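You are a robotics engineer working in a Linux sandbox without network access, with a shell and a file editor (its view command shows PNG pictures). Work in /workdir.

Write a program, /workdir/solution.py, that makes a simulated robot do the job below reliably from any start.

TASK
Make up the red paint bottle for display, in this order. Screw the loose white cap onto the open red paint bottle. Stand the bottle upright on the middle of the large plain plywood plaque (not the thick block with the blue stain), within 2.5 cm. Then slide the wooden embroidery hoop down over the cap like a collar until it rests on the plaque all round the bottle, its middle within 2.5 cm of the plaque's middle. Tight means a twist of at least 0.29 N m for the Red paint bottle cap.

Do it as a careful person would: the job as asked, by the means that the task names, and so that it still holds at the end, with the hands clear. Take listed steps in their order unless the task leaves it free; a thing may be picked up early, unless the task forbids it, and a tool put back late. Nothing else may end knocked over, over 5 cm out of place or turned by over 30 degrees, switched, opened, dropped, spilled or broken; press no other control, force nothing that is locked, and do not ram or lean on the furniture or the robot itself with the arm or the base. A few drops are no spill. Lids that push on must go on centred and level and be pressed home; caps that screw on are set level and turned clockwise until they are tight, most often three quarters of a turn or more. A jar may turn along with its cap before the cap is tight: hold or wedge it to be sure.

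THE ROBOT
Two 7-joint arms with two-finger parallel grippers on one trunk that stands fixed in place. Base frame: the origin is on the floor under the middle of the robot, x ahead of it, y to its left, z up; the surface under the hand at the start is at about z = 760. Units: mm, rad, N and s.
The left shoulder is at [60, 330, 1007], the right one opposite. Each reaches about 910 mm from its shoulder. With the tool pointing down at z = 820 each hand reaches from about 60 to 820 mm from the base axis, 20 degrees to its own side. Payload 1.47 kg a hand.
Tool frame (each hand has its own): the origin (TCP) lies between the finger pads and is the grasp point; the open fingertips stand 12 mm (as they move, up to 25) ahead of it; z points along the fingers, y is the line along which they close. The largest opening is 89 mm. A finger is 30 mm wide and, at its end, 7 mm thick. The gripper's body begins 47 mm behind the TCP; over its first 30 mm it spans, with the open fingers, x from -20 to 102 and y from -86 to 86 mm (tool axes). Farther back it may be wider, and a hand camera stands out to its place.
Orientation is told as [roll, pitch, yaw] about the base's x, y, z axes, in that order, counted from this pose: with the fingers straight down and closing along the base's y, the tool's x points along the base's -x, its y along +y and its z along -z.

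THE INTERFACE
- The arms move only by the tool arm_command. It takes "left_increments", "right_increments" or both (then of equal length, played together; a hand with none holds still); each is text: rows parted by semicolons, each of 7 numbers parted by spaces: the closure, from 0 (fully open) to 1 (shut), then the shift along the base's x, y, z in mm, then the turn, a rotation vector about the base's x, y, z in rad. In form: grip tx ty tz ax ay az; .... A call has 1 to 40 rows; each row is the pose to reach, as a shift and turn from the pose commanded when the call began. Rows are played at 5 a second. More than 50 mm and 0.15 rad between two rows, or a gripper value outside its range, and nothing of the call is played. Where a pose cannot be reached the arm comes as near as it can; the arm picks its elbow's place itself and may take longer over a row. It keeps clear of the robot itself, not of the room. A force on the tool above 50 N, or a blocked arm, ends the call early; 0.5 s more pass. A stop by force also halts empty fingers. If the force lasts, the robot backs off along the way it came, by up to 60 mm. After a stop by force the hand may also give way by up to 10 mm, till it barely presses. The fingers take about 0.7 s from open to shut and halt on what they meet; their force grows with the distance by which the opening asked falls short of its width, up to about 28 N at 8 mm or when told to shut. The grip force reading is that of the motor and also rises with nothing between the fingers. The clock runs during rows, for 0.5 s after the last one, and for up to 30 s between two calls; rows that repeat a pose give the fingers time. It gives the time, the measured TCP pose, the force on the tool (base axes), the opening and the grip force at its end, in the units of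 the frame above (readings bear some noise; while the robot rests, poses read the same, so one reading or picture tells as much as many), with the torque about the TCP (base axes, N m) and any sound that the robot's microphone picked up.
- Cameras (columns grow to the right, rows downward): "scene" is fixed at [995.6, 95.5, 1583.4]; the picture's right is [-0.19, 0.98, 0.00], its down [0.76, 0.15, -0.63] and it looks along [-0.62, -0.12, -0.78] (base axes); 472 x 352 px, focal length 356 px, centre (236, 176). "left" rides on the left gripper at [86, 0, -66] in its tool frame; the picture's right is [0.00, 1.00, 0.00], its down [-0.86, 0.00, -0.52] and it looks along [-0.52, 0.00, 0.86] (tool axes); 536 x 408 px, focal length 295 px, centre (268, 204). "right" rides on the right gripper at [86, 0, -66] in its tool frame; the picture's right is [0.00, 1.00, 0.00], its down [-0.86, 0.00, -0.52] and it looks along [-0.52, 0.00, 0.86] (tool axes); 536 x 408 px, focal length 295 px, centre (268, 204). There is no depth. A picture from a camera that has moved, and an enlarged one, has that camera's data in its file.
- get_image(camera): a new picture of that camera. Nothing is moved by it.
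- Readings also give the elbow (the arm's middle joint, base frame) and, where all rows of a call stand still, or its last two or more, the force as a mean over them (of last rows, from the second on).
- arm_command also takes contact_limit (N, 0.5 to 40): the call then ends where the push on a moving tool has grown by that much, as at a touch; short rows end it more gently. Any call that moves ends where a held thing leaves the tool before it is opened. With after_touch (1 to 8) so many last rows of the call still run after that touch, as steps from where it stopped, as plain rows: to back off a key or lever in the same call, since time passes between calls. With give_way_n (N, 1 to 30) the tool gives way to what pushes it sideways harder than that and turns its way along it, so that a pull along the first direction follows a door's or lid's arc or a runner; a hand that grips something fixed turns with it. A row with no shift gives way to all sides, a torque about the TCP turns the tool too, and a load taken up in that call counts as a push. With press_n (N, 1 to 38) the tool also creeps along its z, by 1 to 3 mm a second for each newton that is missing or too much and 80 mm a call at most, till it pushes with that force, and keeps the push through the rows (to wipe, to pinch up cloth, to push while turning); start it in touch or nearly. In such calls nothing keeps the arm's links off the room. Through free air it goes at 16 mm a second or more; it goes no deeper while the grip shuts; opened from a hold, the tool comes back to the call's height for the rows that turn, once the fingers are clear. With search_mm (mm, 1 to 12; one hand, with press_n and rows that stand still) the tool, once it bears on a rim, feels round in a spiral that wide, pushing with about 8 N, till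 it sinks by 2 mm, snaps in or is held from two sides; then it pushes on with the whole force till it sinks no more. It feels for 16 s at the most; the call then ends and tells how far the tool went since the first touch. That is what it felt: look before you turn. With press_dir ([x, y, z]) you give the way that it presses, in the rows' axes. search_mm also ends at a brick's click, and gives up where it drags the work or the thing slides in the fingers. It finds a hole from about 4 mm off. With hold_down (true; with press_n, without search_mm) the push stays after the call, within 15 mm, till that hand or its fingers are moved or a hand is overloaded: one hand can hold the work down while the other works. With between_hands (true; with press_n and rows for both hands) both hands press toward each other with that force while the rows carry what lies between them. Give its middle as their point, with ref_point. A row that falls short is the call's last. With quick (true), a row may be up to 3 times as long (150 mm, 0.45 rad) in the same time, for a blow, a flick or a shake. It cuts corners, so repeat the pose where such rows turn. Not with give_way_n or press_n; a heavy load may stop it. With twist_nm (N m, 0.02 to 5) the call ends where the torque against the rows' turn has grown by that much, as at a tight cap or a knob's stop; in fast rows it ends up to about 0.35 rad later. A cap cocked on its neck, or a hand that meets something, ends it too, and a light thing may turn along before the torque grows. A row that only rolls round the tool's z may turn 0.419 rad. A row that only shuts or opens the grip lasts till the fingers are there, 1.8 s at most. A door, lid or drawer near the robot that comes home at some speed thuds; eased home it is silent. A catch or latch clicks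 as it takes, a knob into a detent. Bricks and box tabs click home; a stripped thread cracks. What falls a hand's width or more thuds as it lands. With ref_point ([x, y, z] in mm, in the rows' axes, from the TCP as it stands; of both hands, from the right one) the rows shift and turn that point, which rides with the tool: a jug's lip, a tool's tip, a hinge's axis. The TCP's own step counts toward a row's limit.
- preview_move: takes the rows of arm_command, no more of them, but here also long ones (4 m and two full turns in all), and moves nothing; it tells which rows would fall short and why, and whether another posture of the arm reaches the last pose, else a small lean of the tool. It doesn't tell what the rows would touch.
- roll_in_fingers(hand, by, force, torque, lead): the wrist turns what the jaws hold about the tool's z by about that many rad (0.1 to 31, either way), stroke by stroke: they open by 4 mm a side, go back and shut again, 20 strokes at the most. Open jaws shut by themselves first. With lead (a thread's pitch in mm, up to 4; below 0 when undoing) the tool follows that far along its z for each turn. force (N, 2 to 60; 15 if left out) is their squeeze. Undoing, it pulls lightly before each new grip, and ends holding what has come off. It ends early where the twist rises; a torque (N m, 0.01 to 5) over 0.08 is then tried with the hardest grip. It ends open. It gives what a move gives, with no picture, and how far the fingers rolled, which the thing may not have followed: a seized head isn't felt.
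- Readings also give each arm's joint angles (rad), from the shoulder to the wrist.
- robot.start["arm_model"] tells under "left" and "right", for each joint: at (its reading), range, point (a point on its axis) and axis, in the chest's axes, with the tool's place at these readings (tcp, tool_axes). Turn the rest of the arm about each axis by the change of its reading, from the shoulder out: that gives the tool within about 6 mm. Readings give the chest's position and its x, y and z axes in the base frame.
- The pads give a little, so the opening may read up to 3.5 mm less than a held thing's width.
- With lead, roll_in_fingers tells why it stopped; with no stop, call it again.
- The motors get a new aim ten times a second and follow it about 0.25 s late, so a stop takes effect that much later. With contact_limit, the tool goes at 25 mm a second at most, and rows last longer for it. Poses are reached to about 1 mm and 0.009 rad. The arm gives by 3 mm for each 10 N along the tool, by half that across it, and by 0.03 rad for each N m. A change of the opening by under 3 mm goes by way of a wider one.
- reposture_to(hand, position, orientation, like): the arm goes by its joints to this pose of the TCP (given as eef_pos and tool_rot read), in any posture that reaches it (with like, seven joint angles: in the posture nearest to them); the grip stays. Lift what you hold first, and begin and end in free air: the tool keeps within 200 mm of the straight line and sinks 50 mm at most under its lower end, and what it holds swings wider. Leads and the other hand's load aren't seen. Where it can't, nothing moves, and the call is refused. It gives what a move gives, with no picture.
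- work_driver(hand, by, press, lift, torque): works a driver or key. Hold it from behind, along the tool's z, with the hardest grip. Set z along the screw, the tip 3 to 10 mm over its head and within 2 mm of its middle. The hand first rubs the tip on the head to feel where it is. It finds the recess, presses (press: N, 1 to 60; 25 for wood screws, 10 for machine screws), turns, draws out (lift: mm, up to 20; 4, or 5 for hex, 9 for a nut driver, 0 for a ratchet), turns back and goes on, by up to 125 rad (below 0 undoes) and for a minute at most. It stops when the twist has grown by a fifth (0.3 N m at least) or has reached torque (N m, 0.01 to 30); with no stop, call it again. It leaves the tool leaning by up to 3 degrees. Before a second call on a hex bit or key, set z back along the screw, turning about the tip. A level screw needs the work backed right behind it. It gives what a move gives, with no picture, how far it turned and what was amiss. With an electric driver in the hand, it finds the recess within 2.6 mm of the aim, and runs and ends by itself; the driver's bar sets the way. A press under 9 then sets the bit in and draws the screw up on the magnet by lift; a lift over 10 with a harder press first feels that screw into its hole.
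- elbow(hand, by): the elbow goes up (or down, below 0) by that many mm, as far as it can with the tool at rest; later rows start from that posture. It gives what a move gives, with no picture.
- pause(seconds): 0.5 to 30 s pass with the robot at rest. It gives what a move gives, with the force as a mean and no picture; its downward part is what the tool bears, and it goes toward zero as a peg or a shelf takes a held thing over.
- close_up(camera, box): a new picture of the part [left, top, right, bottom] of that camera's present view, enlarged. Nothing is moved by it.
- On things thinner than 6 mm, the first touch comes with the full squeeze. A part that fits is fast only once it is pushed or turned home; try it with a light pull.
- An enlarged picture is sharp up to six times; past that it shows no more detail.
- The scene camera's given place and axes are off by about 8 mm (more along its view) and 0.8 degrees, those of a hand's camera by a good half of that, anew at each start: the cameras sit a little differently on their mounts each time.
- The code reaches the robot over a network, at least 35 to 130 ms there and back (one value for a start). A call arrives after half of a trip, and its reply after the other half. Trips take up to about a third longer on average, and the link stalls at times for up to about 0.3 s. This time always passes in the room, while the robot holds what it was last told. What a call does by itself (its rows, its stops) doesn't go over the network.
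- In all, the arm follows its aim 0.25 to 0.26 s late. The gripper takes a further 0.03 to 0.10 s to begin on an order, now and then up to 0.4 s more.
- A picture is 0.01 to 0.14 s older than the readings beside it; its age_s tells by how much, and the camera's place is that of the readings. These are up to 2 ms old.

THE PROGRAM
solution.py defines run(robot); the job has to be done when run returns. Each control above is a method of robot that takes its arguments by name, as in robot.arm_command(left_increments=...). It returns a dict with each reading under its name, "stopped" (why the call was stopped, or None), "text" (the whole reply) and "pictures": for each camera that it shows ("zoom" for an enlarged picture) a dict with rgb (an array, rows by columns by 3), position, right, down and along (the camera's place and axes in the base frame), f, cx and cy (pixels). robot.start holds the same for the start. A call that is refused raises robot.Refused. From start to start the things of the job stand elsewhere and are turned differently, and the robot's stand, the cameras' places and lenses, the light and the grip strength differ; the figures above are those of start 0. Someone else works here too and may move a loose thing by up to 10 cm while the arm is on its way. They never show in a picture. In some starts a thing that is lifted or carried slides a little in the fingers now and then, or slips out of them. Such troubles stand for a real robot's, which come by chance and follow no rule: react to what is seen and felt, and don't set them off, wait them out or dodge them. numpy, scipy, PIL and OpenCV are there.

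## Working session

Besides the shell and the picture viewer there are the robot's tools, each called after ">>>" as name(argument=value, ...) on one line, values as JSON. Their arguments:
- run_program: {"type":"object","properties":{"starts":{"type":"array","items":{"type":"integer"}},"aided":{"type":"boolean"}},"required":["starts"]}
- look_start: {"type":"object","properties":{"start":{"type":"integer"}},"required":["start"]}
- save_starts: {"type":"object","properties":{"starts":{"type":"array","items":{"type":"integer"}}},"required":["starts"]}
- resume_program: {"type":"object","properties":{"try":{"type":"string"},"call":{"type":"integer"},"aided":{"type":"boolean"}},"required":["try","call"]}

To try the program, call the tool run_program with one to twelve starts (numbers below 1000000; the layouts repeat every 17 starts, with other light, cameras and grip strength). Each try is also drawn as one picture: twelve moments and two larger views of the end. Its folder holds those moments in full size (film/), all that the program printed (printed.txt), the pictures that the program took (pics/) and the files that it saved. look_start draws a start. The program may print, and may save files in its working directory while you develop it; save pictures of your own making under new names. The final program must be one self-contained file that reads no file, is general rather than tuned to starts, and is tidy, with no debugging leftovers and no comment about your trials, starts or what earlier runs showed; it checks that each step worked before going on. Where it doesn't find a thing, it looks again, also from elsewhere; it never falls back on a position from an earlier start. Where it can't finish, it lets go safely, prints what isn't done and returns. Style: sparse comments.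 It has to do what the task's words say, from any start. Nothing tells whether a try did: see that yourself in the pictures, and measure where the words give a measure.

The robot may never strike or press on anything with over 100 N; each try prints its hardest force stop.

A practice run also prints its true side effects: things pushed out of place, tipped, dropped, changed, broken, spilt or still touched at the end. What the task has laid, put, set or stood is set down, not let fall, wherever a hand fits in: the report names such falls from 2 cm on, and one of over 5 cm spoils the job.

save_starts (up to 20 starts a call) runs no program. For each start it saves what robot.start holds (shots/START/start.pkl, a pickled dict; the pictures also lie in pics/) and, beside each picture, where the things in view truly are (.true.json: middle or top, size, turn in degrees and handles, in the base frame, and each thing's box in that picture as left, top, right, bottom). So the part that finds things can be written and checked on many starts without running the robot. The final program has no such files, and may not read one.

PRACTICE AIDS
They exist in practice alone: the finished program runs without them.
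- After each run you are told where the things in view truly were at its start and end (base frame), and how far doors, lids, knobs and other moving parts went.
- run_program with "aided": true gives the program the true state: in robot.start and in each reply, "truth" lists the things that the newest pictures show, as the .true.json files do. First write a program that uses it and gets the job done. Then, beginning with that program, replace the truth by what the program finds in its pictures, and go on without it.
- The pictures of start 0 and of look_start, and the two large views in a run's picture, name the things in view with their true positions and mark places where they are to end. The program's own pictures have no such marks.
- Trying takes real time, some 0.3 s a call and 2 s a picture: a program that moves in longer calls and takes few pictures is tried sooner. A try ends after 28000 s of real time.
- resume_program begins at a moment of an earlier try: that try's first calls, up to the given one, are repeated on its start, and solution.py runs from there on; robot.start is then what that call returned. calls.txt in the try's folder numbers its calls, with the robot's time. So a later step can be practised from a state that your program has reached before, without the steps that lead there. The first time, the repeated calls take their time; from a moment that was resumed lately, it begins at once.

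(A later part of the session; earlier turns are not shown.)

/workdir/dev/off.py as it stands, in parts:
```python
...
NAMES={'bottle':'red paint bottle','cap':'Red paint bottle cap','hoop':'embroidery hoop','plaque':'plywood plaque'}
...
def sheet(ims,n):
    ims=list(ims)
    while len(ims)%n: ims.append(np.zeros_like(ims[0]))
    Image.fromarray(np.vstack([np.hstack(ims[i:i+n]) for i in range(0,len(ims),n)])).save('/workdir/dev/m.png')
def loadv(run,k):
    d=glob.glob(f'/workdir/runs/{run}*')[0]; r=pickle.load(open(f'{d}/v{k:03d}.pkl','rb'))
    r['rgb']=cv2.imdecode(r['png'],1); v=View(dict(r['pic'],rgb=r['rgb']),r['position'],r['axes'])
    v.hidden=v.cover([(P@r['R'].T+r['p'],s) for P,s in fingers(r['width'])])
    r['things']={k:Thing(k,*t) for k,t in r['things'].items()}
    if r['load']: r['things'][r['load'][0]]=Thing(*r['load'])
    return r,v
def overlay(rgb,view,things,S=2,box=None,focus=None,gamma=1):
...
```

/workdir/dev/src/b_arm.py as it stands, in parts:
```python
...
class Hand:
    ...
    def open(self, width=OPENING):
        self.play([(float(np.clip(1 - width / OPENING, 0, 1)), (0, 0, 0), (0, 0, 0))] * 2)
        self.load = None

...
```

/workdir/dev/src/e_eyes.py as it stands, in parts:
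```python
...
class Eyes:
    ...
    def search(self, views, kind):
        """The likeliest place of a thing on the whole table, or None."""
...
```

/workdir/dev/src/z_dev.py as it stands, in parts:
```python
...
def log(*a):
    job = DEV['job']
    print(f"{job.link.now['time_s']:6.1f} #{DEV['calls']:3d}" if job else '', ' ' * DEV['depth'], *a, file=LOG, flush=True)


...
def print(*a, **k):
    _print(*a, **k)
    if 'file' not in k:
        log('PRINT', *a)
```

>>> run_program(starts=[11,14,2,5,1], aided=true)

```text
start 11: the program ran to its end; ended at 596 s after 375 calls; force stops 0; side effects: paint bottle/cap tipped; picture: runs/014_start11/film.png
truly, at the start (base frame, mm): red paint bottle middle [464.0, -23.0, 803.0], turned -13.0 degrees; plywood plaque middle [721.0, 14.0, 764.0], turned 1.0 degrees; embroidery hoop middle [409.0, 143.0, 765.0], turned 90.0 degrees; Red paint bottle cap middle [420.0, -100.0, 767.0], turned -90.0 degrees; cream mount board middle [550.0, -200.0, 761.0], turned -81.0 degrees; brad middle [650.0, 249.0, 768.0], turned 75.0 degrees; rubber stamp middle [540.0, -335.0, 774.0], turned -104.0 degrees; brad tin lid middle [656.0, 272.0, 777.0], turned -138.0 degrees; grey mount board middle [645.0, -200.0, 761.0], turned -97.0 degrees; round brad tin middle [656.0, 272.0, 769.0], turned -138.0 degrees; brad middle [664.0, 249.0, 768.0], turned -69.0 degrees; ink pad middle [670.0, -335.0, 768.0], turned -90.0 degrees; airmail envelope pack middle [698.0, 365.0, 768.0], turned -156.0 degrees; leather offcut middle [751.0, -171.0, 761.0], turned -70.0 degrees; green brad card middle [726.0, 307.0, 763.0], turned -151.0 degrees; single brad card middle [753.0, 268.0, 762.0], turned -81.0 degrees
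truly, at the end (base frame, mm): red paint bottle middle [464.0, -22.0, 803.0], turned -13.0 degrees; plywood plaque middle [721.0, 14.0, 764.0], turned 1.0 degrees; embroidery hoop middle [409.0, 143.0, 765.0], turned 90.0 degrees; rubber stamp middle [540.0, -335.0, 774.0], turned -104.0 degrees; plywood tag middle [550.0, -460.0, 762.0], turned -109.0 degrees; small plywood blank middle [660.0, -454.0, 778.0], turned -65.0 degrees; small plywood blank middle [662.0, -452.0, 770.0], turned -57.0 degrees; flower brad card middle [650.0, 519.0, 764.0], turned -90.0 degrees; ink pad middle [670.0, -335.0, 768.0], turned -90.0 degrees; charm organiser right clip middle [605.0, 641.0, 788.0], turned to -0.0 degrees (shut 0.0, open 100.0); metal letter card middle [697.0, 422.0, 774.0], turned -131.0 degrees; brad tin lid middle [656.0, 272.0, 777.0], turned -138.0 degrees; cream mount board middle [550.0, -200.0, 761.0], turned -81.0 degrees; striped brad card middle [683.0, 480.0, 766.0], turned 127.0 degrees; keepsake brad card middle [698.0, 415.0, 768.0], turned 80.0 degrees; airmail envelope pack middle [698.0, 365.0, 768.0], turned -156.0 degrees
truly, parts that move: charm organiser right clip turns from 0 (shut) to 100 (open) degrees: -0 at the start, -0 to -0 on the way, -0 at the end; right chest handle turns from -50 (shut) to 78 (open) degrees: 70 at the start, 70 to 70 on the way, 70 at the end; UV lamp tray slides from 0 (shut) to 108 (open) mm: 0 at the start, 0 to 0 on the way, 0 at the end; UV lamp start key slides from 0 (shut) to 3 (open) mm: -0 at the start, -0 to -0 on the way, -0 at the end; right chest buckle turns from 170 (shut) to 0 (open) degrees: 22 at the start, 22 to 22 on the way, 22 at the end; press lever turns from 0 (shut) to 95 (open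) degrees: -0 at the start, -0 to -0 on the way, -0 at the end; right lid strap turns from 0 (shut) to -100 (open) degrees: 88 at the start, 88 to 88 on the way, 88 at the end
Trouble: the cap is not where it was.
Trouble: the cap is not where it was.
Trouble: the cap is not where it was.
Trouble: the cap is not where it was.
Trouble: the cap is not where it was.
Trouble: the cap is not where it was.
Trouble: the cap is not on the neck.
Stopped because the cap is nowhere to be seen. Not done: screwing on the cap, standing the bottle on the plaque, laying the hoop round it.

start 14: the program ran to its end; ended at 358 s after 255 calls; force stops 0; side effects: none; picture: runs/014_start14/film.png
truly, at the start (base frame, mm): red paint bottle middle [303.0, -54.0, 803.0], turned 125.0 degrees; plywood plaque middle [707.0, -39.0, 764.0], turned -140.0 degrees; embroidery hoop middle [353.0, 271.0, 765.0], turned 111.0 degrees; cream mount board middle [500.0, -350.0, 761.0], turned -81.0 degrees; grey mount board middle [595.0, -350.0, 761.0], turned -97.0 degrees; Red paint bottle cap middle [370.0, -250.0, 767.0], turned -90.0 degrees; rubber stamp middle [490.0, -485.0, 774.0], turned -104.0 degrees; leather offcut middle [701.0, -321.0, 761.0], turned -70.0 degrees; ink pad middle [620.0, -485.0, 768.0], turned -90.0 degrees; mount board gift tag middle [780.0, -230.0, 761.0], turned -62.0 degrees; mount board gift tag middle [795.0, -315.0, 761.0], turned -107.0 degrees; mount board gift tag middle [750.0, -465.0, 761.0], turned -50.0 degrees; small plywood blank middle [610.0, -604.0, 778.0], turned -65.0 degrees; small plywood blank middle [609.0, -605.0, 774.0], turned -71.0 degrees; small plywood blank middle [612.0, -602.0, 770.0], turned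 -57.0 degrees; plywood tag middle [500.0, -610.0, 762.0], turned -109.0 degrees
truly, at the end (base frame, mm): red paint bottle middle [708.0, -38.0, 812.0], turned -120.0 degrees; plywood plaque middle [707.0, -39.0, 764.0], turned -140.0 degrees; embroidery hoop middle [704.0, -40.0, 774.0], turned 70.0 degrees; rubber stamp middle [490.0, -485.0, 774.0], turned -104.0 degrees; charm organiser right clip middle [555.0, 491.0, 788.0], turned to -0.0 degrees (shut 0.0, open 100.0); cream mount board middle [500.0, -350.0, 761.0], turned -81.0 degrees; oval ring middle [589.0, 449.0, 773.0], turned 25.0 degrees; charm organiser lid middle [631.0, 585.0, 827.0], turned to -0.0 degrees (shut 0.0, open 165.0); flower brad card middle [600.0, 369.0, 764.0], turned -90.0 degrees; ink pad middle [620.0, -485.0, 768.0], turned -90.0 degrees; charm organiser left clip middle [528.0, 648.0, 801.0], turned to -0.0 degrees (shut 0.0, open 100.0); grey mount board middle [595.0, -350.0, 761.0], turned -97.0 degrees; plywood tag middle [500.0, -610.0, 762.0], turned -109.0 degrees; heart key charm middle [669.0, 470.0, 791.0], turned -76.0 degrees; filigree panel middle [589.0, 601.0, 785.0], turned -80.0 degrees; charm organiser box middle [633.0, 587.0, 806.0], turned -80.0 degrees
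truly, parts that move: charm organiser right clip turns from 0 (shut) to 100 (open) degrees: -0 at the start, -0 to -0 on the way, -0 at the end; charm organiser lid turns from 0 (shut) to 165 (open) degrees: -0 at the start, -0 to -0 on the way, -0 at the end; charm organiser left clip turns from 0 (shut) to 100 (open) degrees: -0 at the start, -0 to -0 on the way, -0 at the end; right chest buckle turns from 170 (shut) to 0 (open) degrees: 22 at the start, 22 to 22 on the way, 22 at the end; right chest handle turns from -50 (shut) to 78 (open) degrees: 70 at the start, 70 to 70 on the way, 70 at the end
Trouble: the cap sits askew in the fingers.
The bottle is capped, stands on the plaque and wears the hoop.

start 2: the program ran to its end; ended at 3094 s after 2672 calls; force stops 0; side effects: paint bottle/cap tipped; picture: runs/014_start2/film.png
truly, at the start (base frame, mm): red paint bottle middle [440.0, -83.0, 803.0], turned 163.0 degrees; plywood plaque middle [823.0, -105.0, 764.0], turned -136.0 degrees; embroidery hoop middle [610.0, 81.0, 765.0], turned -6.0 degrees; Red paint bottle cap middle [570.0, -150.0, 767.0], turned -90.0 degrees; cream mount board middle [700.0, -250.0, 761.0], turned -81.0 degrees; rubber stamp middle [690.0, -385.0, 774.0], turned -104.0 degrees
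truly, at the end (base frame, mm): red paint bottle middle [441.0, -83.0, 803.0], turned 163.0 degrees; plywood plaque middle [823.0, -105.0, 764.0], turned -136.0 degrees; embroidery hoop middle [610.0, 81.0, 765.0], turned -6.0 degrees; Red paint bottle cap middle [417.0, -203.0, 775.0], turned -171.0 degrees; rubber stamp middle [690.0, -385.0, 774.0], turned -104.0 degrees; plywood tag middle [700.0, -510.0, 762.0], turned -109.0 degrees
Trouble: the cap slipped out of the fingers.
Trouble: the cap did not stay where it was put.
Trouble: the cap is not where it was.
Trouble: the cap is not where it was.
Trouble: the cap is not where it was.
Trouble: the cap is not where it was.
Trouble: the cap is not where it was.
Trouble: the cap is not where it was.
Trouble: the cap is not where it was.
Trouble: the cap is not where it was.
Trouble: the cap is not where it was.
Trouble: the cap is not as it was.
Trouble: the cap is not where it was.
Trouble: the cap is not where it was.
Trouble: the cap is not where it was.
Trouble: the cap is not as it was.
Trouble: the cap is not where it was.
Trouble: the cap is not where it was.
Trouble: the cap is not where it was.
Trouble: the cap is not where it was.
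Trouble: the cap is not where it was.
Trouble: the cap is not where it was.
Trouble: the cap is not where it was.
Trouble: the cap is not where it was.
Trouble: the cap is not where it was.
Trouble: the cap is not where it was.
Trouble: the cap is not where it was.
Trouble: the cap is not where it was.
Trouble: the cap is not where it was.
Trouble: the cap is not where it was.
Trouble: the cap is not where it was.
Trouble: the cap is not where it was.
Trouble: the cap is not where it was.
Trouble: the cap is not where it was.
Trouble: the cap is not where it was.
Trouble: the cap is not as it was.
Trouble: the cap is not where it was.
Trouble: the cap is not where it was.
Trouble: the cap is not where it was.
Trouble: the cap is not where it was.
Trouble: the cap is not where it was.
Trouble: the cap is not where it was.
Trouble: the cap is not where it was.
Trouble: the cap is not where it was.
Trouble: the cap is not where it was.
Trouble: the cap is not where it was.
Trouble: the cap is not where it was.
Trouble: the cap is not where it was.
Trouble: the cap is not where it was.
Stopped because too many goes have failed. Not done: screwing on the cap, standing the bottle on the plaque, laying the hoop round it.

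start 5: the program ran to its end; ended at 304 s after 211 calls; force stops 0; side effects: none; picture: runs/014_start5/film.png
truly, at the start (base frame, mm): red paint bottle middle [444.0, -175.0, 803.0], turned -5.0 degrees; plywood plaque middle [759.0, -68.0, 764.0], turned -100.0 degrees; embroidery hoop middle [557.0, 254.0, 765.0], turned -70.0 degrees; Red paint bottle cap middle [570.0, -150.0, 767.0], turned -90.0 degrees; cream mount board middle [700.0, -250.0, 761.0], turned -81.0 degrees; rubber stamp middle [690.0, -385.0, 774.0], turned -104.0 degrees
truly, at the end (base frame, mm): red paint bottle middle [760.0, -66.0, 812.0], turned 23.0 degrees; plywood plaque middle [759.0, -68.0, 764.0], turned -100.0 degrees; embroidery hoop middle [765.0, -69.0, 774.0], turned -97.0 degrees; rubber stamp middle [690.0, -385.0, 774.0], turned -104.0 degrees; plywood tag middle [700.0, -510.0, 762.0], turned -109.0 degrees
Trouble: the cap slipped out of the fingers.
The bottle is capped, stands on the plaque and wears the hoop.

start 1: the program ran to its end; ended at 274 s after 175 calls; force stops 0; side effects: none; picture: runs/014_start1/film.png
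truly, at the start (base frame, mm): red paint bottle middle [485.0, -155.0, 803.0], turned -135.0 degrees; plywood plaque middle [712.0, -116.0, 764.0], turned -176.0 degrees; embroidery hoop middle [610.0, 253.0, 765.0], turned -176.0 degrees; Red paint bottle cap middle [570.0, -200.0, 767.0], turned -90.0 degrees; cream mount board middle [700.0, -300.0, 761.0], turned -81.0 degrees; rubber stamp middle [690.0, -435.0, 774.0], turned -104.0 degrees; plywood tag middle [700.0, -560.0, 762.0], turned -109.0 degrees; grey mount board middle [795.0, -300.0, 761.0], turned -97.0 degrees
truly, at the end (base frame, mm): red paint bottle middle [712.0, -117.0, 812.0], turned -117.0 degrees; plywood plaque middle [712.0, -116.0, 764.0], turned -176.0 degrees; embroidery hoop middle [715.0, -119.0, 774.0], turned -147.0 degrees; rubber stamp middle [690.0, -435.0, 774.0], turned -104.0 degrees
truly, parts that move: charm organiser right clip turns from 0 (shut) to 100 (open) degrees: -0 at the start, -0 to -0 on the way, -0 at the end; right chest buckle turns from 170 (shut) to 0 (open) degrees: 22 at the start, 22 to 22 on the way, 22 at the end
Trouble: the hoop is not where it was.
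The bottle is capped, stands on the plaque and wears the hoop.
```

```bash
cd /workdir; grep -v " fit " runs/014_start11/log.txt | cut -c1-190 | sed -n 1,75p
```

```text
   0.0 #  0  FAULT None /workdir/runs/014_start11 1326.2
   0.0 #  0  survey
   1.1 #  4    search = <bottle [460.4 -18.5 802. ] tilt0 yaw0 ERR[-3.6  4.5 -1. ] T0> bottle
   1.1 #  4    locate = True (v2r,<bottle [461.9 -22.7 802. ] tilt0 yaw0 ERR[-2.1  0.3 -1. ] T0>)
   1.1 #  4   find = True <bottle [461.9 -22.7 802. ] tilt0 yaw0 ERR[-2.1  0.3 -1. ] T0>
   1.1 #  4    search = <plaque [717.1  16.  764.5] tilt0 yaw0 ERR[-3.9  2.   0.5] T0> plaque
   1.1 #  4    locate = True (v2r,<plaque [718.6  15.5 764.5] tilt0 yaw1 ERR[-2.4  1.5  0.5] T0>)
   1.1 #  4   find = True <plaque [718.6  15.5 764.5] tilt0 yaw1 ERR[-2.4  1.5  0.5] T0>
   1.1 #  4    search = <hoop [410.  144.  764.9] tilt0 yaw0 ERR[-2.   1.  -0.1] T0 dyaw-180> hoop
   1.1 #  4    locate = True (v1l,<hoop [410.7 143.9 764.9] tilt0 yaw-178 ERR[-1.3  0.9 -0.1] T0 dyaw2>)
   1.1 #  4   find = True <hoop [410.7 143.9 764.9] tilt0 yaw-178 ERR[-1.3  0.9 -0.1] T0 dyaw2>
   1.1 #  4    search = <cap [417.2 -99.3 767. ] tilt0 yaw0 ERR[-2.8  0.7  0. ] T0> cap
   1.1 #  4    locate = True (v2r,<cap [ 418.  -100.1  767. ] tilt0 yaw0 ERR[-2.  -0.1  0. ] T0>)
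   1.1 #  4   find = True <cap [ 418.  -100.1  767. ] tilt0 yaw0 ERR[-2.  -0.1  0. ] T0>
   1.1 #  4  cap_bottle
   1.1 #  4   capping = Capping(8.01 az-15 pick-75) 
  20.0 #  5   hold_bottle -0.26 [ 0.6  0.5  0.3  2.5 -2.4  1.3  2.9]
  27.7 #  7    confirm bottle left 30
  28.8 #  9     locate = True (v3l,<bottle [465.8 -24.3 802. ] tilt0 yaw0 ERR[ 1.8 -1.3 -1. ] T0>)
  30.3 # 10    confirm bottle left 10
  31.4 # 12     locate = True (v4l,<bottle [465.7 -23.9 802. ] tilt0 yaw0 ERR[ 1.7 -0.9 -1. ] T0>)
  35.1 # 14    confirm bottle left 8
  36.3 # 16     locate = True (v5l,<bottle [465.  -23.3 802. ] tilt0 yaw0 ERR[ 1.  -0.3 -1. ] T0>)
  40.0 # 19    shut = True (37.60,[455.6 -20.4 806.2])
  40.0 # 19   fetch_cap Capping(8.01 az-15 pick-75)
  47.4 # 22    confirm cap right 20
  48.6 # 24     locate = False (v6r,<cap [ 418.  -100.1  767. ] tilt0 yaw0 ERR[-2.  -0.1  0. ] T0>)
  48.6 # 24  PRINT Trouble: the cap is not where it was.
  48.6 # 24  let_go
  69.3 # 33  survey
  70.4 # 37    locate = True (v8r,<bottle [467.1 -20.7 802. ] tilt0 yaw0 ERR[ 3.1  2.3 -1. ] T0>)
  70.4 # 37   find = True <bottle [467.1 -20.7 802. ] tilt0 yaw0 ERR[ 3.1  2.3 -1. ] T0>
  70.4 # 37    locate = True (v7l,<plaque [723.8   8.3 764.5] tilt0 yaw1 ERR[ 2.8 -5.7  0.5] T0>)
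  70.4 # 37   find = True <plaque [723.8   8.3 764.5] tilt0 yaw1 ERR[ 2.8 -5.7  0.5] T0>
  70.4 # 37    locate = True (v8r,<hoop [410.7 143.9 764.9] tilt0 yaw-178 ERR[-1.3  0.9 -0.1] T0 dyaw2>)
  70.4 # 37   find = True <hoop [410.7 143.9 764.9] tilt0 yaw-178 ERR[-1.3  0.9 -0.1] T0 dyaw2>
  70.4 # 37    locate = True (v8r,<cap [423.6 -98.  767. ] tilt0 yaw0 ERR[3.6 2.  0. ] T0>)
  70.4 # 37   find = True <cap [423.6 -98.  767. ] tilt0 yaw0 ERR[3.6 2.  0. ] T0>
  70.4 # 37  cap_bottle
  70.4 # 37   capping = Capping(7.87 az-15 pick-55) 
  70.4 # 37   hold_bottle -0.26 [ 0.6  0.5  0.3  2.5 -2.4  1.3  2.9]
  79.8 # 40    confirm bottle left 30
  80.9 # 42     locate = True (v9l,<bottle [466.  -23.7 802. ] tilt0 yaw0 ERR[ 2.  -0.7 -1. ] T0>)
  82.7 # 43    confirm bottle left 10
  83.8 # 45     locate = True (v10l,<bottle [465.6 -23.7 802. ] tilt0 yaw0 ERR[ 1.6 -0.7 -1. ] T0>)
  87.5 # 47    confirm bottle left 8
  88.7 # 49     locate = True (v11l,<bottle [465.  -22.9 802. ] tilt0 yaw0 ERR[ 1.   0.1 -1. ] T0>)
  92.9 # 52    shut = True (37.70,[455.3 -20.8 806.4])
  92.9 # 52   fetch_cap Capping(7.87 az-15 pick-55)
 100.0 # 55    confirm cap right 20
 101.1 # 57     locate = False (v12r,<cap [423.6 -98.  767. ] tilt0 yaw0 ERR[3.6 2.  0. ] T0>)
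 101.1 # 57  PRINT Trouble: the cap is not where it was.
 101.1 # 57  let_go
 121.3 # 66  survey
 122.4 # 70    locate = True (v14r,<bottle [467.9 -21.3 802. ] tilt0 yaw0 ERR[ 3.9  1.7 -1. ] T0>)
 122.4 # 70   find = True <bottle [467.9 -21.3 802. ] tilt0 yaw0 ERR[ 3.9  1.7 -1. ] T0>
 122.4 # 70    locate = True (v14r,<plaque [727.6  18.2 764.5] tilt0 yaw1 ERR[6.6 4.2 0.5] T0>)
 122.4 # 70   find = True <plaque [727.6  18.2 764.5] tilt0 yaw1 ERR[6.6 4.2 0.5] T0>
 122.4 # 70    locate = True (v14r,<hoop [410.7 143.9 764.9] tilt0 yaw-178 ERR[-1.3  0.9 -0.1] T0 dyaw2>)
 122.4 # 70   find = True <hoop [410.7 143.9 764.9] tilt0 yaw-178 ERR[-1.3  0.9 -0.1] T0 dyaw2>
 122.4 # 70    locate = True (v14r,<cap [423.6 -99.1 767. ] tilt0 yaw0 ERR[3.6 0.9 0. ] T0>)
 122.4 # 70   find = True <cap [423.6 -99.1 767. ] tilt0 yaw0 ERR[3.6 0.9 0. ] T0>
 122.4 # 70  cap_bottle
 122.4 # 70   capping = Capping(7.93 az-15 pick-75) 
 122.4 # 70   hold_bottle -0.26 [ 0.6  0.5  0.3  2.5 -2.4  1.3  2.9]
 131.7 # 73    confirm bottle left 30
 132.9 # 75     locate = True (v15l,<bottle [466.  -23.6 802. ] tilt0 yaw0 ERR[ 2.  -0.6 -1. ] T0>)
 134.5 # 76    confirm bottle left 10
 135.6 # 78     locate = True (v16l,<bottle [466.  -23.9 802. ] tilt0 yaw0 ERR[ 2.  -0.9 -1. ] T0>)
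 139.3 # 80    confirm bottle left 8
 140.5 # 82     locate = True (v17l,<bottle [465.1 -23.  802. ] tilt0 yaw0 ERR[ 1.1  0.  -1. ] T0>)
 145.5 # 86    shut = True (37.80,[456.1 -19.7 806. ])
 145.5 # 86   fetch_cap Capping(7.93 az-15 pick-75)
 153.1 # 89    confirm cap right 20
 154.2 # 91     locate = False (v18r,<cap [423.6 -99.1 767. ] tilt0 yaw0 ERR[3.6 0.9 0. ] T0>)
```

```bash
cd /workdir; grep -v " fit " runs/014_start2/log.txt | cut -c1-190 | sed -n 12,90p
```

```text
   1.1 #  4    search = <cap [ 568.5 -152.7  767. ] tilt0 yaw0 ERR[-1.5 -2.7  0. ] T0> cap
   1.1 #  4    locate = True (v2r,<cap [ 568.5 -152.7  767. ] tilt0 yaw0 ERR[-1.5 -2.7  0. ] T0>)
   1.1 #  4   find = True <cap [ 568.5 -152.7  767. ] tilt0 yaw0 ERR[-1.5 -2.7  0. ] T0>
   1.1 #  4  cap_bottle
   1.1 #  4   capping = Capping(1.97 az-75 pick-35) 
  20.9 #  5   hold_bottle -1.31 [ 0.9  0.5 -0.3  2.4  2.4  1.3 -2.8]
  25.0 #  7    confirm bottle left 30
  26.1 #  9     locate = True (v3l,<bottle [439.9 -84.8 802. ] tilt0 yaw0 ERR[-0.1 -1.8 -1. ] T0>)
  27.8 # 10    confirm bottle left 10
  28.9 # 12     locate = True (v4l,<bottle [440.5 -85.  802. ] tilt0 yaw0 ERR[ 0.5 -2.  -1. ] T0>)
  32.5 # 14    confirm bottle left 8
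  33.6 # 16     locate = True (v5l,<bottle [440.6 -84.  802. ] tilt0 yaw0 ERR[ 0.6 -1.  -1. ] T0>)
  38.1 # 20    shut = True (37.10,[438.6 -74.4 805.5])
  38.1 # 20   fetch_cap Capping(1.97 az-75 pick-35)
  44.4 # 23    confirm cap right 20
  45.4 # 25     locate = True (v6r,<cap [ 570.1 -150.3  767. ] tilt0 yaw0 ERR[ 0.1 -0.3  0. ] T0>)
  45.4 # 25    take_cap <cap [ 570.1 -150.3  767. ] tilt0 yaw0 ERR[ 0.1 -0.3  0. ] T0> M
  52.4 # 31     shut = True (28.50,[ 569.9 -149.5  786.7])
  52.4 # 31    haul right [441.1 -83.9 786.7] M 16
  52.4 # 31     draw_near right [441.1 -83.9 786.7] M 16
  60.3 # 36    confirm bottle right 8
  61.4 # 38     locate = True (v7r,<bottle [440.8 -82.6 802. ] tilt0 yaw0 ERR[-0.2  0.4 -1. ] T0>)
  61.4 # 38    place_load right [440.8 -82.6 855. ]
  63.1 # 39   seat_cap
  64.2 # 42    held = True <cap [441.4 -81.7 861.6] tilt1 yaw-40 ERR[-0.6 -0.7 -0.4] T0>
  64.2 # 42    place_load right [440.8 -82.6 850. ]
  64.2 # 42     INJECT drop cap_neck
  70.0 # 46  PRINT Trouble: the cap slipped out of the fingers.
  70.0 # 46  let_go
  84.5 # 53  survey
  85.6 # 57    locate = True (v11r,<bottle [440.8 -82.6 802. ] tilt0 yaw0 ERR[-0.2  0.4 -1. ] T0>)
  85.6 # 57   find = True <bottle [440.8 -82.6 802. ] tilt0 yaw0 ERR[-0.2  0.4 -1. ] T0>
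  85.6 # 57   look_around bottle
  90.1 # 63     locate = True (v13r,<bottle [439.7 -82.6 802. ] tilt0 yaw0 ERR[-1.3  0.4 -1. ] T0>)
  90.1 # 63    find = True <bottle [439.7 -82.6 802. ] tilt0 yaw0 ERR[-1.3  0.4 -1. ] T0>
  94.8 # 69    locate = True (v15r,<plaque [ 820.9 -101.2  764.5] tilt0 yaw44 ERR[-2.1  3.8  0.5] T0>)
  94.8 # 69   find = True <plaque [ 820.9 -101.2  764.5] tilt0 yaw44 ERR[-2.1  3.8  0.5] T0>
  94.8 # 69    locate = True (v14l,<hoop [609.5  76.2 764.9] tilt0 yaw85 ERR[-0.1 -1.9 -0.1] T0 dyaw1>)
  94.8 # 69   find = True <hoop [609.5  76.2 764.9] tilt0 yaw85 ERR[-0.1 -1.9 -0.1] T0 dyaw1>
  94.8 # 69    locate = False (v15r,<cap [439.5 -83.8 930.9] tilt1 yaw-40 ERR[ 19.5 -55.8 163.9] T180>)
  94.8 # 69    locate = False (v14l,<cap [439.5 -83.8 930.9] tilt1 yaw-40 ERR[ 19.5 -55.8 163.9] T180>)
  94.8 # 69    search = None cap
  94.8 # 69   find = False <cap [439.5 -83.8 930.9] tilt1 yaw-40 ERR[ 19.5 -55.8 163.9] T180>
  94.8 # 69   look_around cap
 104.6 # 75     locate = False (v17r,<cap [439.5 -83.8 930.9] tilt1 yaw-40 ERR[ 19.5 -55.8 163.9] T180>)
 104.6 # 75     locate = False (v16l,<cap [439.5 -83.8 930.9] tilt1 yaw-40 ERR[ 19.5 -55.8 163.9] T180>)
 104.6 # 75     search = <cap [418.9 -27.5 767. ] tilt0 yaw180 ERR[-1.1  0.5  0. ] T180> cap
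 104.6 # 75     locate = True (v17r,<cap [418.9 -26.9 767. ] tilt0 yaw180 ERR[-1.1  1.1  0. ] T180>)
 104.6 # 75    find = True <cap [418.9 -26.9 767. ] tilt0 yaw180 ERR[-1.1  1.1  0. ] T180>
 114.2 # 81  tip_up cap
 114.2 # 81   move = None cap
 114.2 # 81   relocate cap f
 114.2 # 81    move = Move(2.66 left tilt0 [ 0.   0.  17.9] -45->-51) cap
 114.2 # 81    move = None cap
 114.2 # 81    move = Move(2.07 left tilt45 [-10.1   0.   20.2] -85->-71) cap
 114.2 # 81    move = Move(5.07 right tilt55 [-10.1   0.   20.2] 120->120) cap
 114.2 # 81    pick cap Move(2.07 left tilt45 [-10.1   0.   20.2] -85->-71)
 120.6 # 84     confirm cap left 30
 121.7 # 86      locate = True (v20l,<cap [420.  -28.3 767. ] tilt0 yaw180 ERR[-0.  -0.3  0. ] T180>)
 127.9 # 90       ! arm_command left stopped in row 10 (left hand): the force on the tool changed by as much as  [420.9 -21.6 786.8] [-0.2 -0.6  0.6] []
 130.1 # 92     shut = True (28.40,[420.3 -20.7 788.8])
 130.1 # 92    haul left [ 417.7 -193.3  788.4] M 28
 130.1 # 92     draw_near left [ 417.7 -193.3  788.4] M 28
 136.0 # 95    put_down left 788.39
 141.3 # 97       ! arm_command left stopped in row 8 (left hand): the force on the tool changed by as much as w [ 417.2 -194.7  788.5] [0.2 0.6 1.3] []
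 148.9 #104    locate = True (v21l,<cap [ 419.7 -203.8  767. ] tilt0 yaw180 ERR[-0.3 -0.8  0. ] T180>)
 148.9 #104  tip_up cap
 148.9 #104   move = Move(3.89 right tilt55 [-10.1   0.   20.2] 99->99) cap
 148.9 #104   pick cap Move(3.89 right tilt55 [-10.1   0.   20.2] 99->99)
 158.1 #109    confirm cap right 30
 159.2 #111     locate = True (v22r,<cap [ 419.  -203.2  767. ] tilt0 yaw180 ERR[-1.  -0.2  0. ] T180>)
 165.5 #115      ! arm_command right stopped in row 10 (right hand): the force on the tool changed by as much as [ 420.8 -214.9  785.2] [ 0.5 -0.8  0.6] []
 167.7 #117    shut = True (28.80,[ 420.7 -215.3  786.8])
 175.5 #120   put_down right 785.20
 178.2 #122      ! arm_command right stopped in row 6 (right hand): the force on the tool changed by as much as  [ 415.2 -184.2  789.3] [-0.2  0.1  0.1] []
 185.7 #129   locate = False (v23r,<cap [ 418.3 -203.8  774.1] tilt90 yaw-75 ERR[ 1.3 -0.8 -0.9] T90>)
 185.7 #129  PRINT Trouble: the cap did not stay where it was put.
 185.7 #129  let_go
 193.5 #134  survey
```

```bash
cd /workdir; grep -v " fit " runs/014_start2/log.txt | cut -c1-190 | sed -n 90,125p; cat dev/sv.py dev/off.py; python dev/sv.py 1 3 014_start11:6,12,18 014_start2:23,26,29
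```

```text
 193.5 #134  survey
 194.6 #138    locate = True (v25r,<bottle [439.7 -82.6 802. ] tilt0 yaw0 ERR[-1.3  0.4 -1. ] T0>)
 194.6 #138   find = True <bottle [439.7 -82.6 802. ] tilt0 yaw0 ERR[-1.3  0.4 -1. ] T0>
 194.6 #138   look_around bottle
 199.1 #144     locate = True (v27r,<bottle [439.9 -82.6 802. ] tilt0 yaw0 ERR[-1.1  0.4 -1. ] T0>)
 199.1 #144    find = True <bottle [439.9 -82.6 802. ] tilt0 yaw0 ERR[-1.1  0.4 -1. ] T0>
 204.4 #150    locate = True (v29r,<plaque [ 822.1 -100.8  764.5] tilt0 yaw44 ERR[-0.9  4.2  0.5] T0>)
 204.4 #150   find = True <plaque [ 822.1 -100.8  764.5] tilt0 yaw44 ERR[-0.9  4.2  0.5] T0>
 204.4 #150    locate = True (v28l,<hoop [609.8  75.5 764.9] tilt0 yaw83 ERR[ 0.1 -2.5 -0.1] T0 dyaw-2>)
 204.4 #150   find = True <hoop [609.8  75.5 764.9] tilt0 yaw83 ERR[ 0.1 -2.5 -0.1] T0 dyaw-2>
 204.4 #150    locate = False (v29r,<cap [ 418.3 -203.8  774.1] tilt90 yaw-75 ERR[ 1.3 -0.8 -0.9] T90>)
 204.4 #150    locate = False (v28l,<cap [ 418.3 -203.8  774.1] tilt90 yaw-75 ERR[ 1.3 -0.8 -0.9] T90>)
 204.4 #150    search = None cap
 204.4 #150   find = False <cap [ 418.3 -203.8  774.1] tilt90 yaw-75 ERR[ 1.3 -0.8 -0.9] T90>
 204.4 #150   look_around cap
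 213.6 #156     locate = False (v31r,<cap [ 418.3 -203.8  774.1] tilt90 yaw-75 ERR[ 1.3 -0.8 -0.9] T90>)
 213.6 #156     locate = False (v30l,<cap [ 418.3 -203.8  774.1] tilt90 yaw-75 ERR[ 1.3 -0.8 -0.9] T90>)
 213.6 #156     search = None cap
 213.6 #156    find = False <cap [ 418.3 -203.8  774.1] tilt90 yaw-75 ERR[ 1.3 -0.8 -0.9] T90>
 224.6 #163     locate = False (v33r,<cap [ 418.3 -203.8  774.1] tilt90 yaw-75 ERR[ 1.3 -0.8 -0.9] T90>)
 224.6 #163     locate = False (v32l,<cap [ 418.3 -203.8  774.1] tilt90 yaw-75 ERR[ 1.3 -0.8 -0.9] T90>)
 224.6 #163     search = None cap
 224.6 #163    find = False <cap [ 418.3 -203.8  774.1] tilt90 yaw-75 ERR[ 1.3 -0.8 -0.9] T90>
 234.6 #170     locate = False (v35r,<cap [ 418.3 -203.8  774.1] tilt90 yaw-75 ERR[ 1.3 -0.8 -0.9] T90>)
 234.6 #170     locate = False (v34l,<cap [ 418.3 -203.8  774.1] tilt90 yaw-75 ERR[ 1.3 -0.8 -0.9] T90>)
 234.6 #170     search = None cap
 234.6 #170    find = False <cap [ 418.3 -203.8  774.1] tilt90 yaw-75 ERR[ 1.3 -0.8 -0.9] T90>
 248.5 #178     locate = True (v36l,<cap [ 415.7 -202.3  774.1] tilt90 yaw-81 ERR[-1.3  0.7 -0.9] T90>)
 248.5 #178    find = True <cap [ 415.7 -202.3  774.1] tilt90 yaw-81 ERR[-1.3  0.7 -0.9] T90>
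 253.9 #184  tip_up cap
 253.9 #184   move = Move(4.81 right tilt55 [-1.4  0.  20.2] -261->-261) cap
 253.9 #184   pick cap Move(4.81 right tilt55 [-1.4  0.  20.2] -261->-261)
 259.5 #187    confirm cap right 30
 260.6 #189     locate = False (v40r,<cap [ 415.7 -202.3  774.1] tilt90 yaw-81 ERR[-1.3  0.7 -0.9] T90>)
 260.6 #189  PRINT Trouble: the cap is not where it was.
 260.6 #189  let_go
# sv.py scale cols run:k ...   (things as believed BEFORE the picture was evaluated)
exec(open('/workdir/dev/off.py').read())
S=float(sys.argv[1]); ims=[]
for a in sys.argv[3:]:
    run,ks=a.split(':')
    for k in ks.split(','):
        r,v=loadv(run,int(k)); im=overlay(r['rgb'],v,list(r['things'].values()),S)
        cv2.putText(im,f'{run}:{k}',(5,20),0,.6,(255,255,0),2); ims.append(im)
sheet(ims,int(sys.argv[2]))
import pickle,json,sys,time,glob
src=''.join(open(f'/workdir/dev/src/{n}.py').read() for n in 'a_head b_arm c_view d_things e_eyes f_job'.split())
exec(compile(src,'/workdir/solution.py','exec'))
from PIL import Image
np.set_printoptions(precision=2,suppress=True,linewidth=200)
NAMES={'bottle':'red paint bottle','cap':'Red paint bottle cap','hoop':'embroidery hoop','plaque':'plywood plaque'}
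class Fake:
    class Refused(Exception): pass
    def __init__(s,n): s.start=pickle.load(open(f'/workdir/shots/{n}/start.pkl','rb'))
    def pause(s,seconds): return s.start
    def get_image(s,camera): return s.start
def sheet(ims,n):
    ims=list(ims)
    while len(ims)%n: ims.append(np.zeros_like(ims[0]))
    Image.fromarray(np.vstack([np.hstack(ims[i:i+n]) for i in range(0,len(ims),n)])).save('/workdir/dev/m.png')
def loadv(run,k):
    d=glob.glob(f'/workdir/runs/{run}*')[0]; r=pickle.load(open(f'{d}/v{k:03d}.pkl','rb'))
    r['rgb']=cv2.imdecode(r['png'],1); v=View(dict(r['pic'],rgb=r['rgb']),r['position'],r['axes'])
    v.hidden=v.cover([(P@r['R'].T+r['p'],s) for P,s in fingers(r['width'])])
    r['things']={k:Thing(k,*t) for k,t in r['things'].items()}
    if r['load']: r['things'][r['load'][0]]=Thing(*r['load'])
    return r,v
def overlay(rgb,view,things,S=2,box=None,focus=None,gamma=1):
    im=cv2.resize((255*(rgb/255.)**gamma).astype(np.uint8),None,fx=S,fy=S,interpolation=cv2.INTER_CUBIC)
    for t in things:
        try: P,n,s=view.outline(t.pieces,0*view.hidden)
        except Exception: continue
        for u,v in (view.project(P)+.5)*S-.5: cv2.circle(im,(int(round(u)),int(round(v))),1,(0,255,0),-1)
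    if box:
        c=(view.project(np.vstack([p for p,_ in (focus or things[0]).pieces]))+.5)*S; m=(c.min(0)+c.max(0))/2; h=np.ptp(c,axis=0).max()*.7
        M=np.array([[2*h/box,0,m[0]-h],[0,2*h/box,m[1]-h]]); im=cv2.warpAffine(im,M,(box,box),flags=cv2.INTER_LINEAR|cv2.WARP_INVERSE_MAP)
    return im
```

View /workdir/dev/m.png

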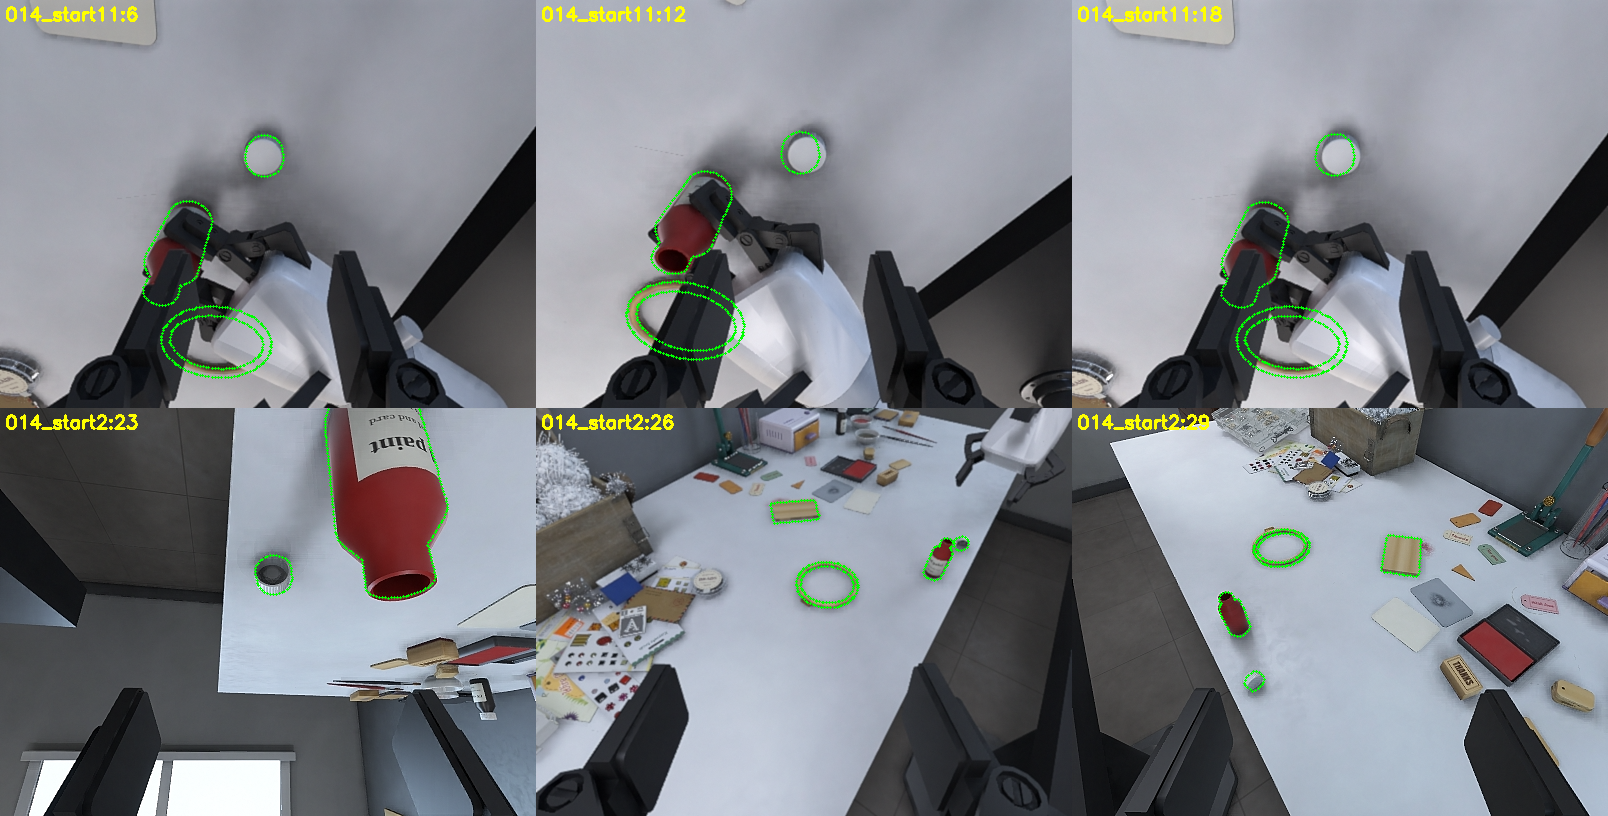

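```bash
cd /workdir; python - <<'E'
exec(open('/workdir/dev/off.py').read())
r,v=loadv('014_start2',23); print(r['truth'][NAMES['cap']])
r,v=loadv('014_start2',15); print(r['truth'][NAMES['cap']])
r,v=loadv('014_start11',6); print(r['truth'][NAMES['cap']])
import os
for d in sorted(glob.glob('runs/*')):
    n=len(glob.glob(d+'/v*.pkl'))
    if n: print(os.path.basename(d),n,end='; ')
E
du -sh runs; df -h . | tail -1; grep -v " fit " runs/014_start11/log.txt | cut -c1-190 | grep -A28 "shut = True (28" | tail -32
```

```text
{'name': 'Red paint bottle cap', 'centre': [417.0, -203.0, 775.0], 'size': [29.0, 28.0, 14.0], 'yaw': -171.0, 'tilt': 90, 'foot_top_z': [755.0, 794.0]}
{'name': 'Red paint bottle cap', 'centre': [420.0, -28.0, 767.0], 'size': [29.0, 28.0, 14.0], 'yaw': 149.0, 'tilt': 180, 'foot_top_z': [760.0, 774.0]}
{'name': 'Red paint bottle cap', 'centre': [420.0, -100.0, 767.0], 'size': [29.0, 28.0, 14.0], 'yaw': -90.0, 'tilt': 0, 'foot_top_z': [760.0, 774.0]}
009_start2 22; 010_start1 40; 010_start2 41; 010_start3 56; 010_start5 35; 011_start11 95; 011_start14 2; 011_start15 30; 011_start16 37; 011_start7 41; 011_start9 35; 012_start12 44; 012_start6 61; 013_start12 51; 013_start15 50; 013_start6 50; 014_start1 34; 014_start11 77; 014_start14 50; 014_start2 726; 014_start5 40; 1.7G	runs
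/dev/vda        252G  3.1G   79G   4% /
 367.7 #229     shut = True (28.70,[ 419.  -101.2  787.5])
 367.7 #229    haul right [465.4 -22.7 787.5] M 16
 367.7 #229     draw_near right [465.4 -22.7 787.5] M 16
 375.9 #233    confirm bottle right 8
 377.0 #235     locate = True (v43r,<bottle [464.7 -22.3 802. ] tilt0 yaw0 ERR[ 0.7 -0.3 -1. ] T0>)
 377.0 #235    place_load right [464.7 -22.3 855. ]
 378.7 #236   seat_cap
 379.9 #239    held = True <cap [466.6 -23.1 857.8] tilt1 yaw60 ERR[ 3.6 -1.1 -4.2] T0>
 379.9 #239    place_load right [464.7 -22.3 850. ]
 385.7 #244      ! arm_command right stopped in row 7 (right hand): the force on the tool changed by as much as  [462.8 -20.8 873.3] [-0.7 -0.1  0.5] []
 385.7 #244   screw_cap -0.26
 392.3 #246  PRINT Trouble: the cap is not on the neck.
 392.3 #246  let_go
 414.7 #257  survey
 415.8 #261    locate = True (v47r,<bottle [464.7 -22.3 802. ] tilt0 yaw0 ERR[ 0.7 -0.3 -1. ] T0>)
 415.8 #261   find = True <bottle [464.7 -22.3 802. ] tilt0 yaw0 ERR[ 0.7 -0.3 -1. ] T0>
 415.8 #261   look_around bottle
 420.7 #267     locate = True (v49r,<bottle [465.  -21.6 802. ] tilt0 yaw0 ERR[ 1.   0.4 -1. ] T0>)
 420.7 #267    find = True <bottle [465.  -21.6 802. ] tilt0 yaw0 ERR[ 1.   0.4 -1. ] T0>
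 426.4 #273    locate = True (v50l,<plaque [724.3   8.2 764.5] tilt0 yaw1 ERR[ 3.3 -5.8  0.5] T0>)
 426.4 #273   find = True <plaque [724.3   8.2 764.5] tilt0 yaw1 ERR[ 3.3 -5.8  0.5] T0>
 426.4 #273    locate = True (v51r,<hoop [410.7 143.9 764.9] tilt0 yaw-178 ERR[-1.3  0.9 -0.1] T0 dyaw2>)
 426.4 #273   find = True <hoop [410.7 143.9 764.9] tilt0 yaw-178 ERR[-1.3  0.9 -0.1] T0 dyaw2>
 426.4 #273    locate = False (v51r,<cap [465.  -21.4 848.5] tilt1 yaw60 ERR[  19.  -101.4   76.5] T154>)
 426.4 #273    locate = False (v50l,<cap [465.  -21.4 848.5] tilt1 yaw60 ERR[  19.  -101.4   76.5] T154>)
 426.4 #273    search = None cap
 426.4 #273   find = False <cap [465.  -21.4 848.5] tilt1 yaw60 ERR[  19.  -101.4   76.5] T154>
 426.4 #273   look_around cap
 436.2 #279     locate = False (v53r,<cap [465.  -21.4 848.5] tilt1 yaw60 ERR[  19.  -101.4   76.5] T154>)
```

```bash
cd /workdir; grep -B6 "held = .*<cap" runs/014_start11/log.txt runs/014_start14/log.txt | cut -c20-200; cat > dev/capheld.py <<'E'
exec(open('/workdir/dev/off.py').read())
import re,os
ims=[]
for d in sorted(glob.glob('runs/01[0-9]*')+glob.glob('runs/009*')):
    L=open(d+'/log.txt').read().split('\n')
    for i,l in enumerate(L):
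        if 'held =' in l and '<cap' in l:
            m=re.search(r'\(v(\d+)r,v(\d+)l',L[i-1])
            if not m: continue
            for k in m.groups():
                r,v=loadv(os.path.basename(d),int(k))
                if r['hand']=='right': cap=r['things']['cap']
                im=overlay(r['rgb'],v,[],4,box=200,focus=cap)
                cv2.putText(im,os.path.basename(d).replace('start','')+':'+k,(2,12),0,.45,(255,255,0),1); ims.append(im)
sheet(ims,8)
E
python dev/capheld.py
```

```text
g.txt- 375.9 #233    confirm bottle right 8
g.txt- 377.0 #235        fit (v43r) [-0.7  0.4  0. ] [0. 0. 0.] sup 0.59 len 175
g.txt- 377.0 #235     locate = True (v43r,<bottle [464.7 -22.3 802. ] tilt0 yaw0 ERR[ 0.7 -0.3 -1. ] T0>)
g.txt- 377.0 #235    place_load right [464.7 -22.3 855. ]
g.txt- 378.7 #236   seat_cap
g.txt- 379.9 #239       fit (v44r,v45l) [ 1.7 -0.6 -4.3] [-0.3 -1.2 -0. ] sup 0.60 len 190
g.txt: 379.9 #239    held = True <cap [466.6 -23.1 857.8] tilt1 yaw60 ERR[ 3.6 -1.1 -4.2] T0>

g.txt-  91.5 # 69     locate = True (v14r,<bottle [461.2 -58.4 802. ] tilt0 yaw0 ERR[ 0.2  1.6 -1. ] T0>)
g.txt-  91.5 # 69    place_load right [461.2 -58.4 855. ]
g.txt-  93.1 # 70   seat_cap
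g.txt-  94.1 # 73       fit (v15r,v16l) [-0.6 -0.2  0.2] [-0.1 -0.   0. ] sup 0.52 len 191
g.txt-  94.1 # 73       fit (v15r,v16l) [-0.6 -0.8 -0.2] [1.7 0.4 0. ] sup 0.52 len 189
g.txt-  94.1 # 73       fit (v15r,v16l) [-1.   1.6 -1.5] [1.5 0.4 0. ] sup 0.50 len 190
g.txt:  94.1 # 73    held = False <cap [461.3 -58.  861.9] tilt0 yaw-41 ERR[ 0.3 -0.  -0.1] T0>

g.txt- 169.8 #133    confirm bottle right 8
g.txt- 170.9 #135        fit (v27r) [-0.3  2.2  0. ] [0. 0. 0.] sup 0.80 len 176
g.txt- 170.9 #135     locate = True (v27r,<bottle [460.9 -58.5 802. ] tilt0 yaw0 ERR[-0.1  1.5 -1. ] T0>)
g.txt- 170.9 #135    place_load right [460.9 -58.5 855. ]
g.txt- 172.5 #136   seat_cap
g.txt- 173.5 #139       fit (v28r,v29l) [-0.5 -0.4 -0.5] [ 1.2  0.3 -0. ] sup 0.52 len 190
g.txt: 173.5 #139    held = True <cap [460.6 -59.7 862.1] tilt2 yaw-20 ERR[-0.4  0.3  0.1] T1>
```

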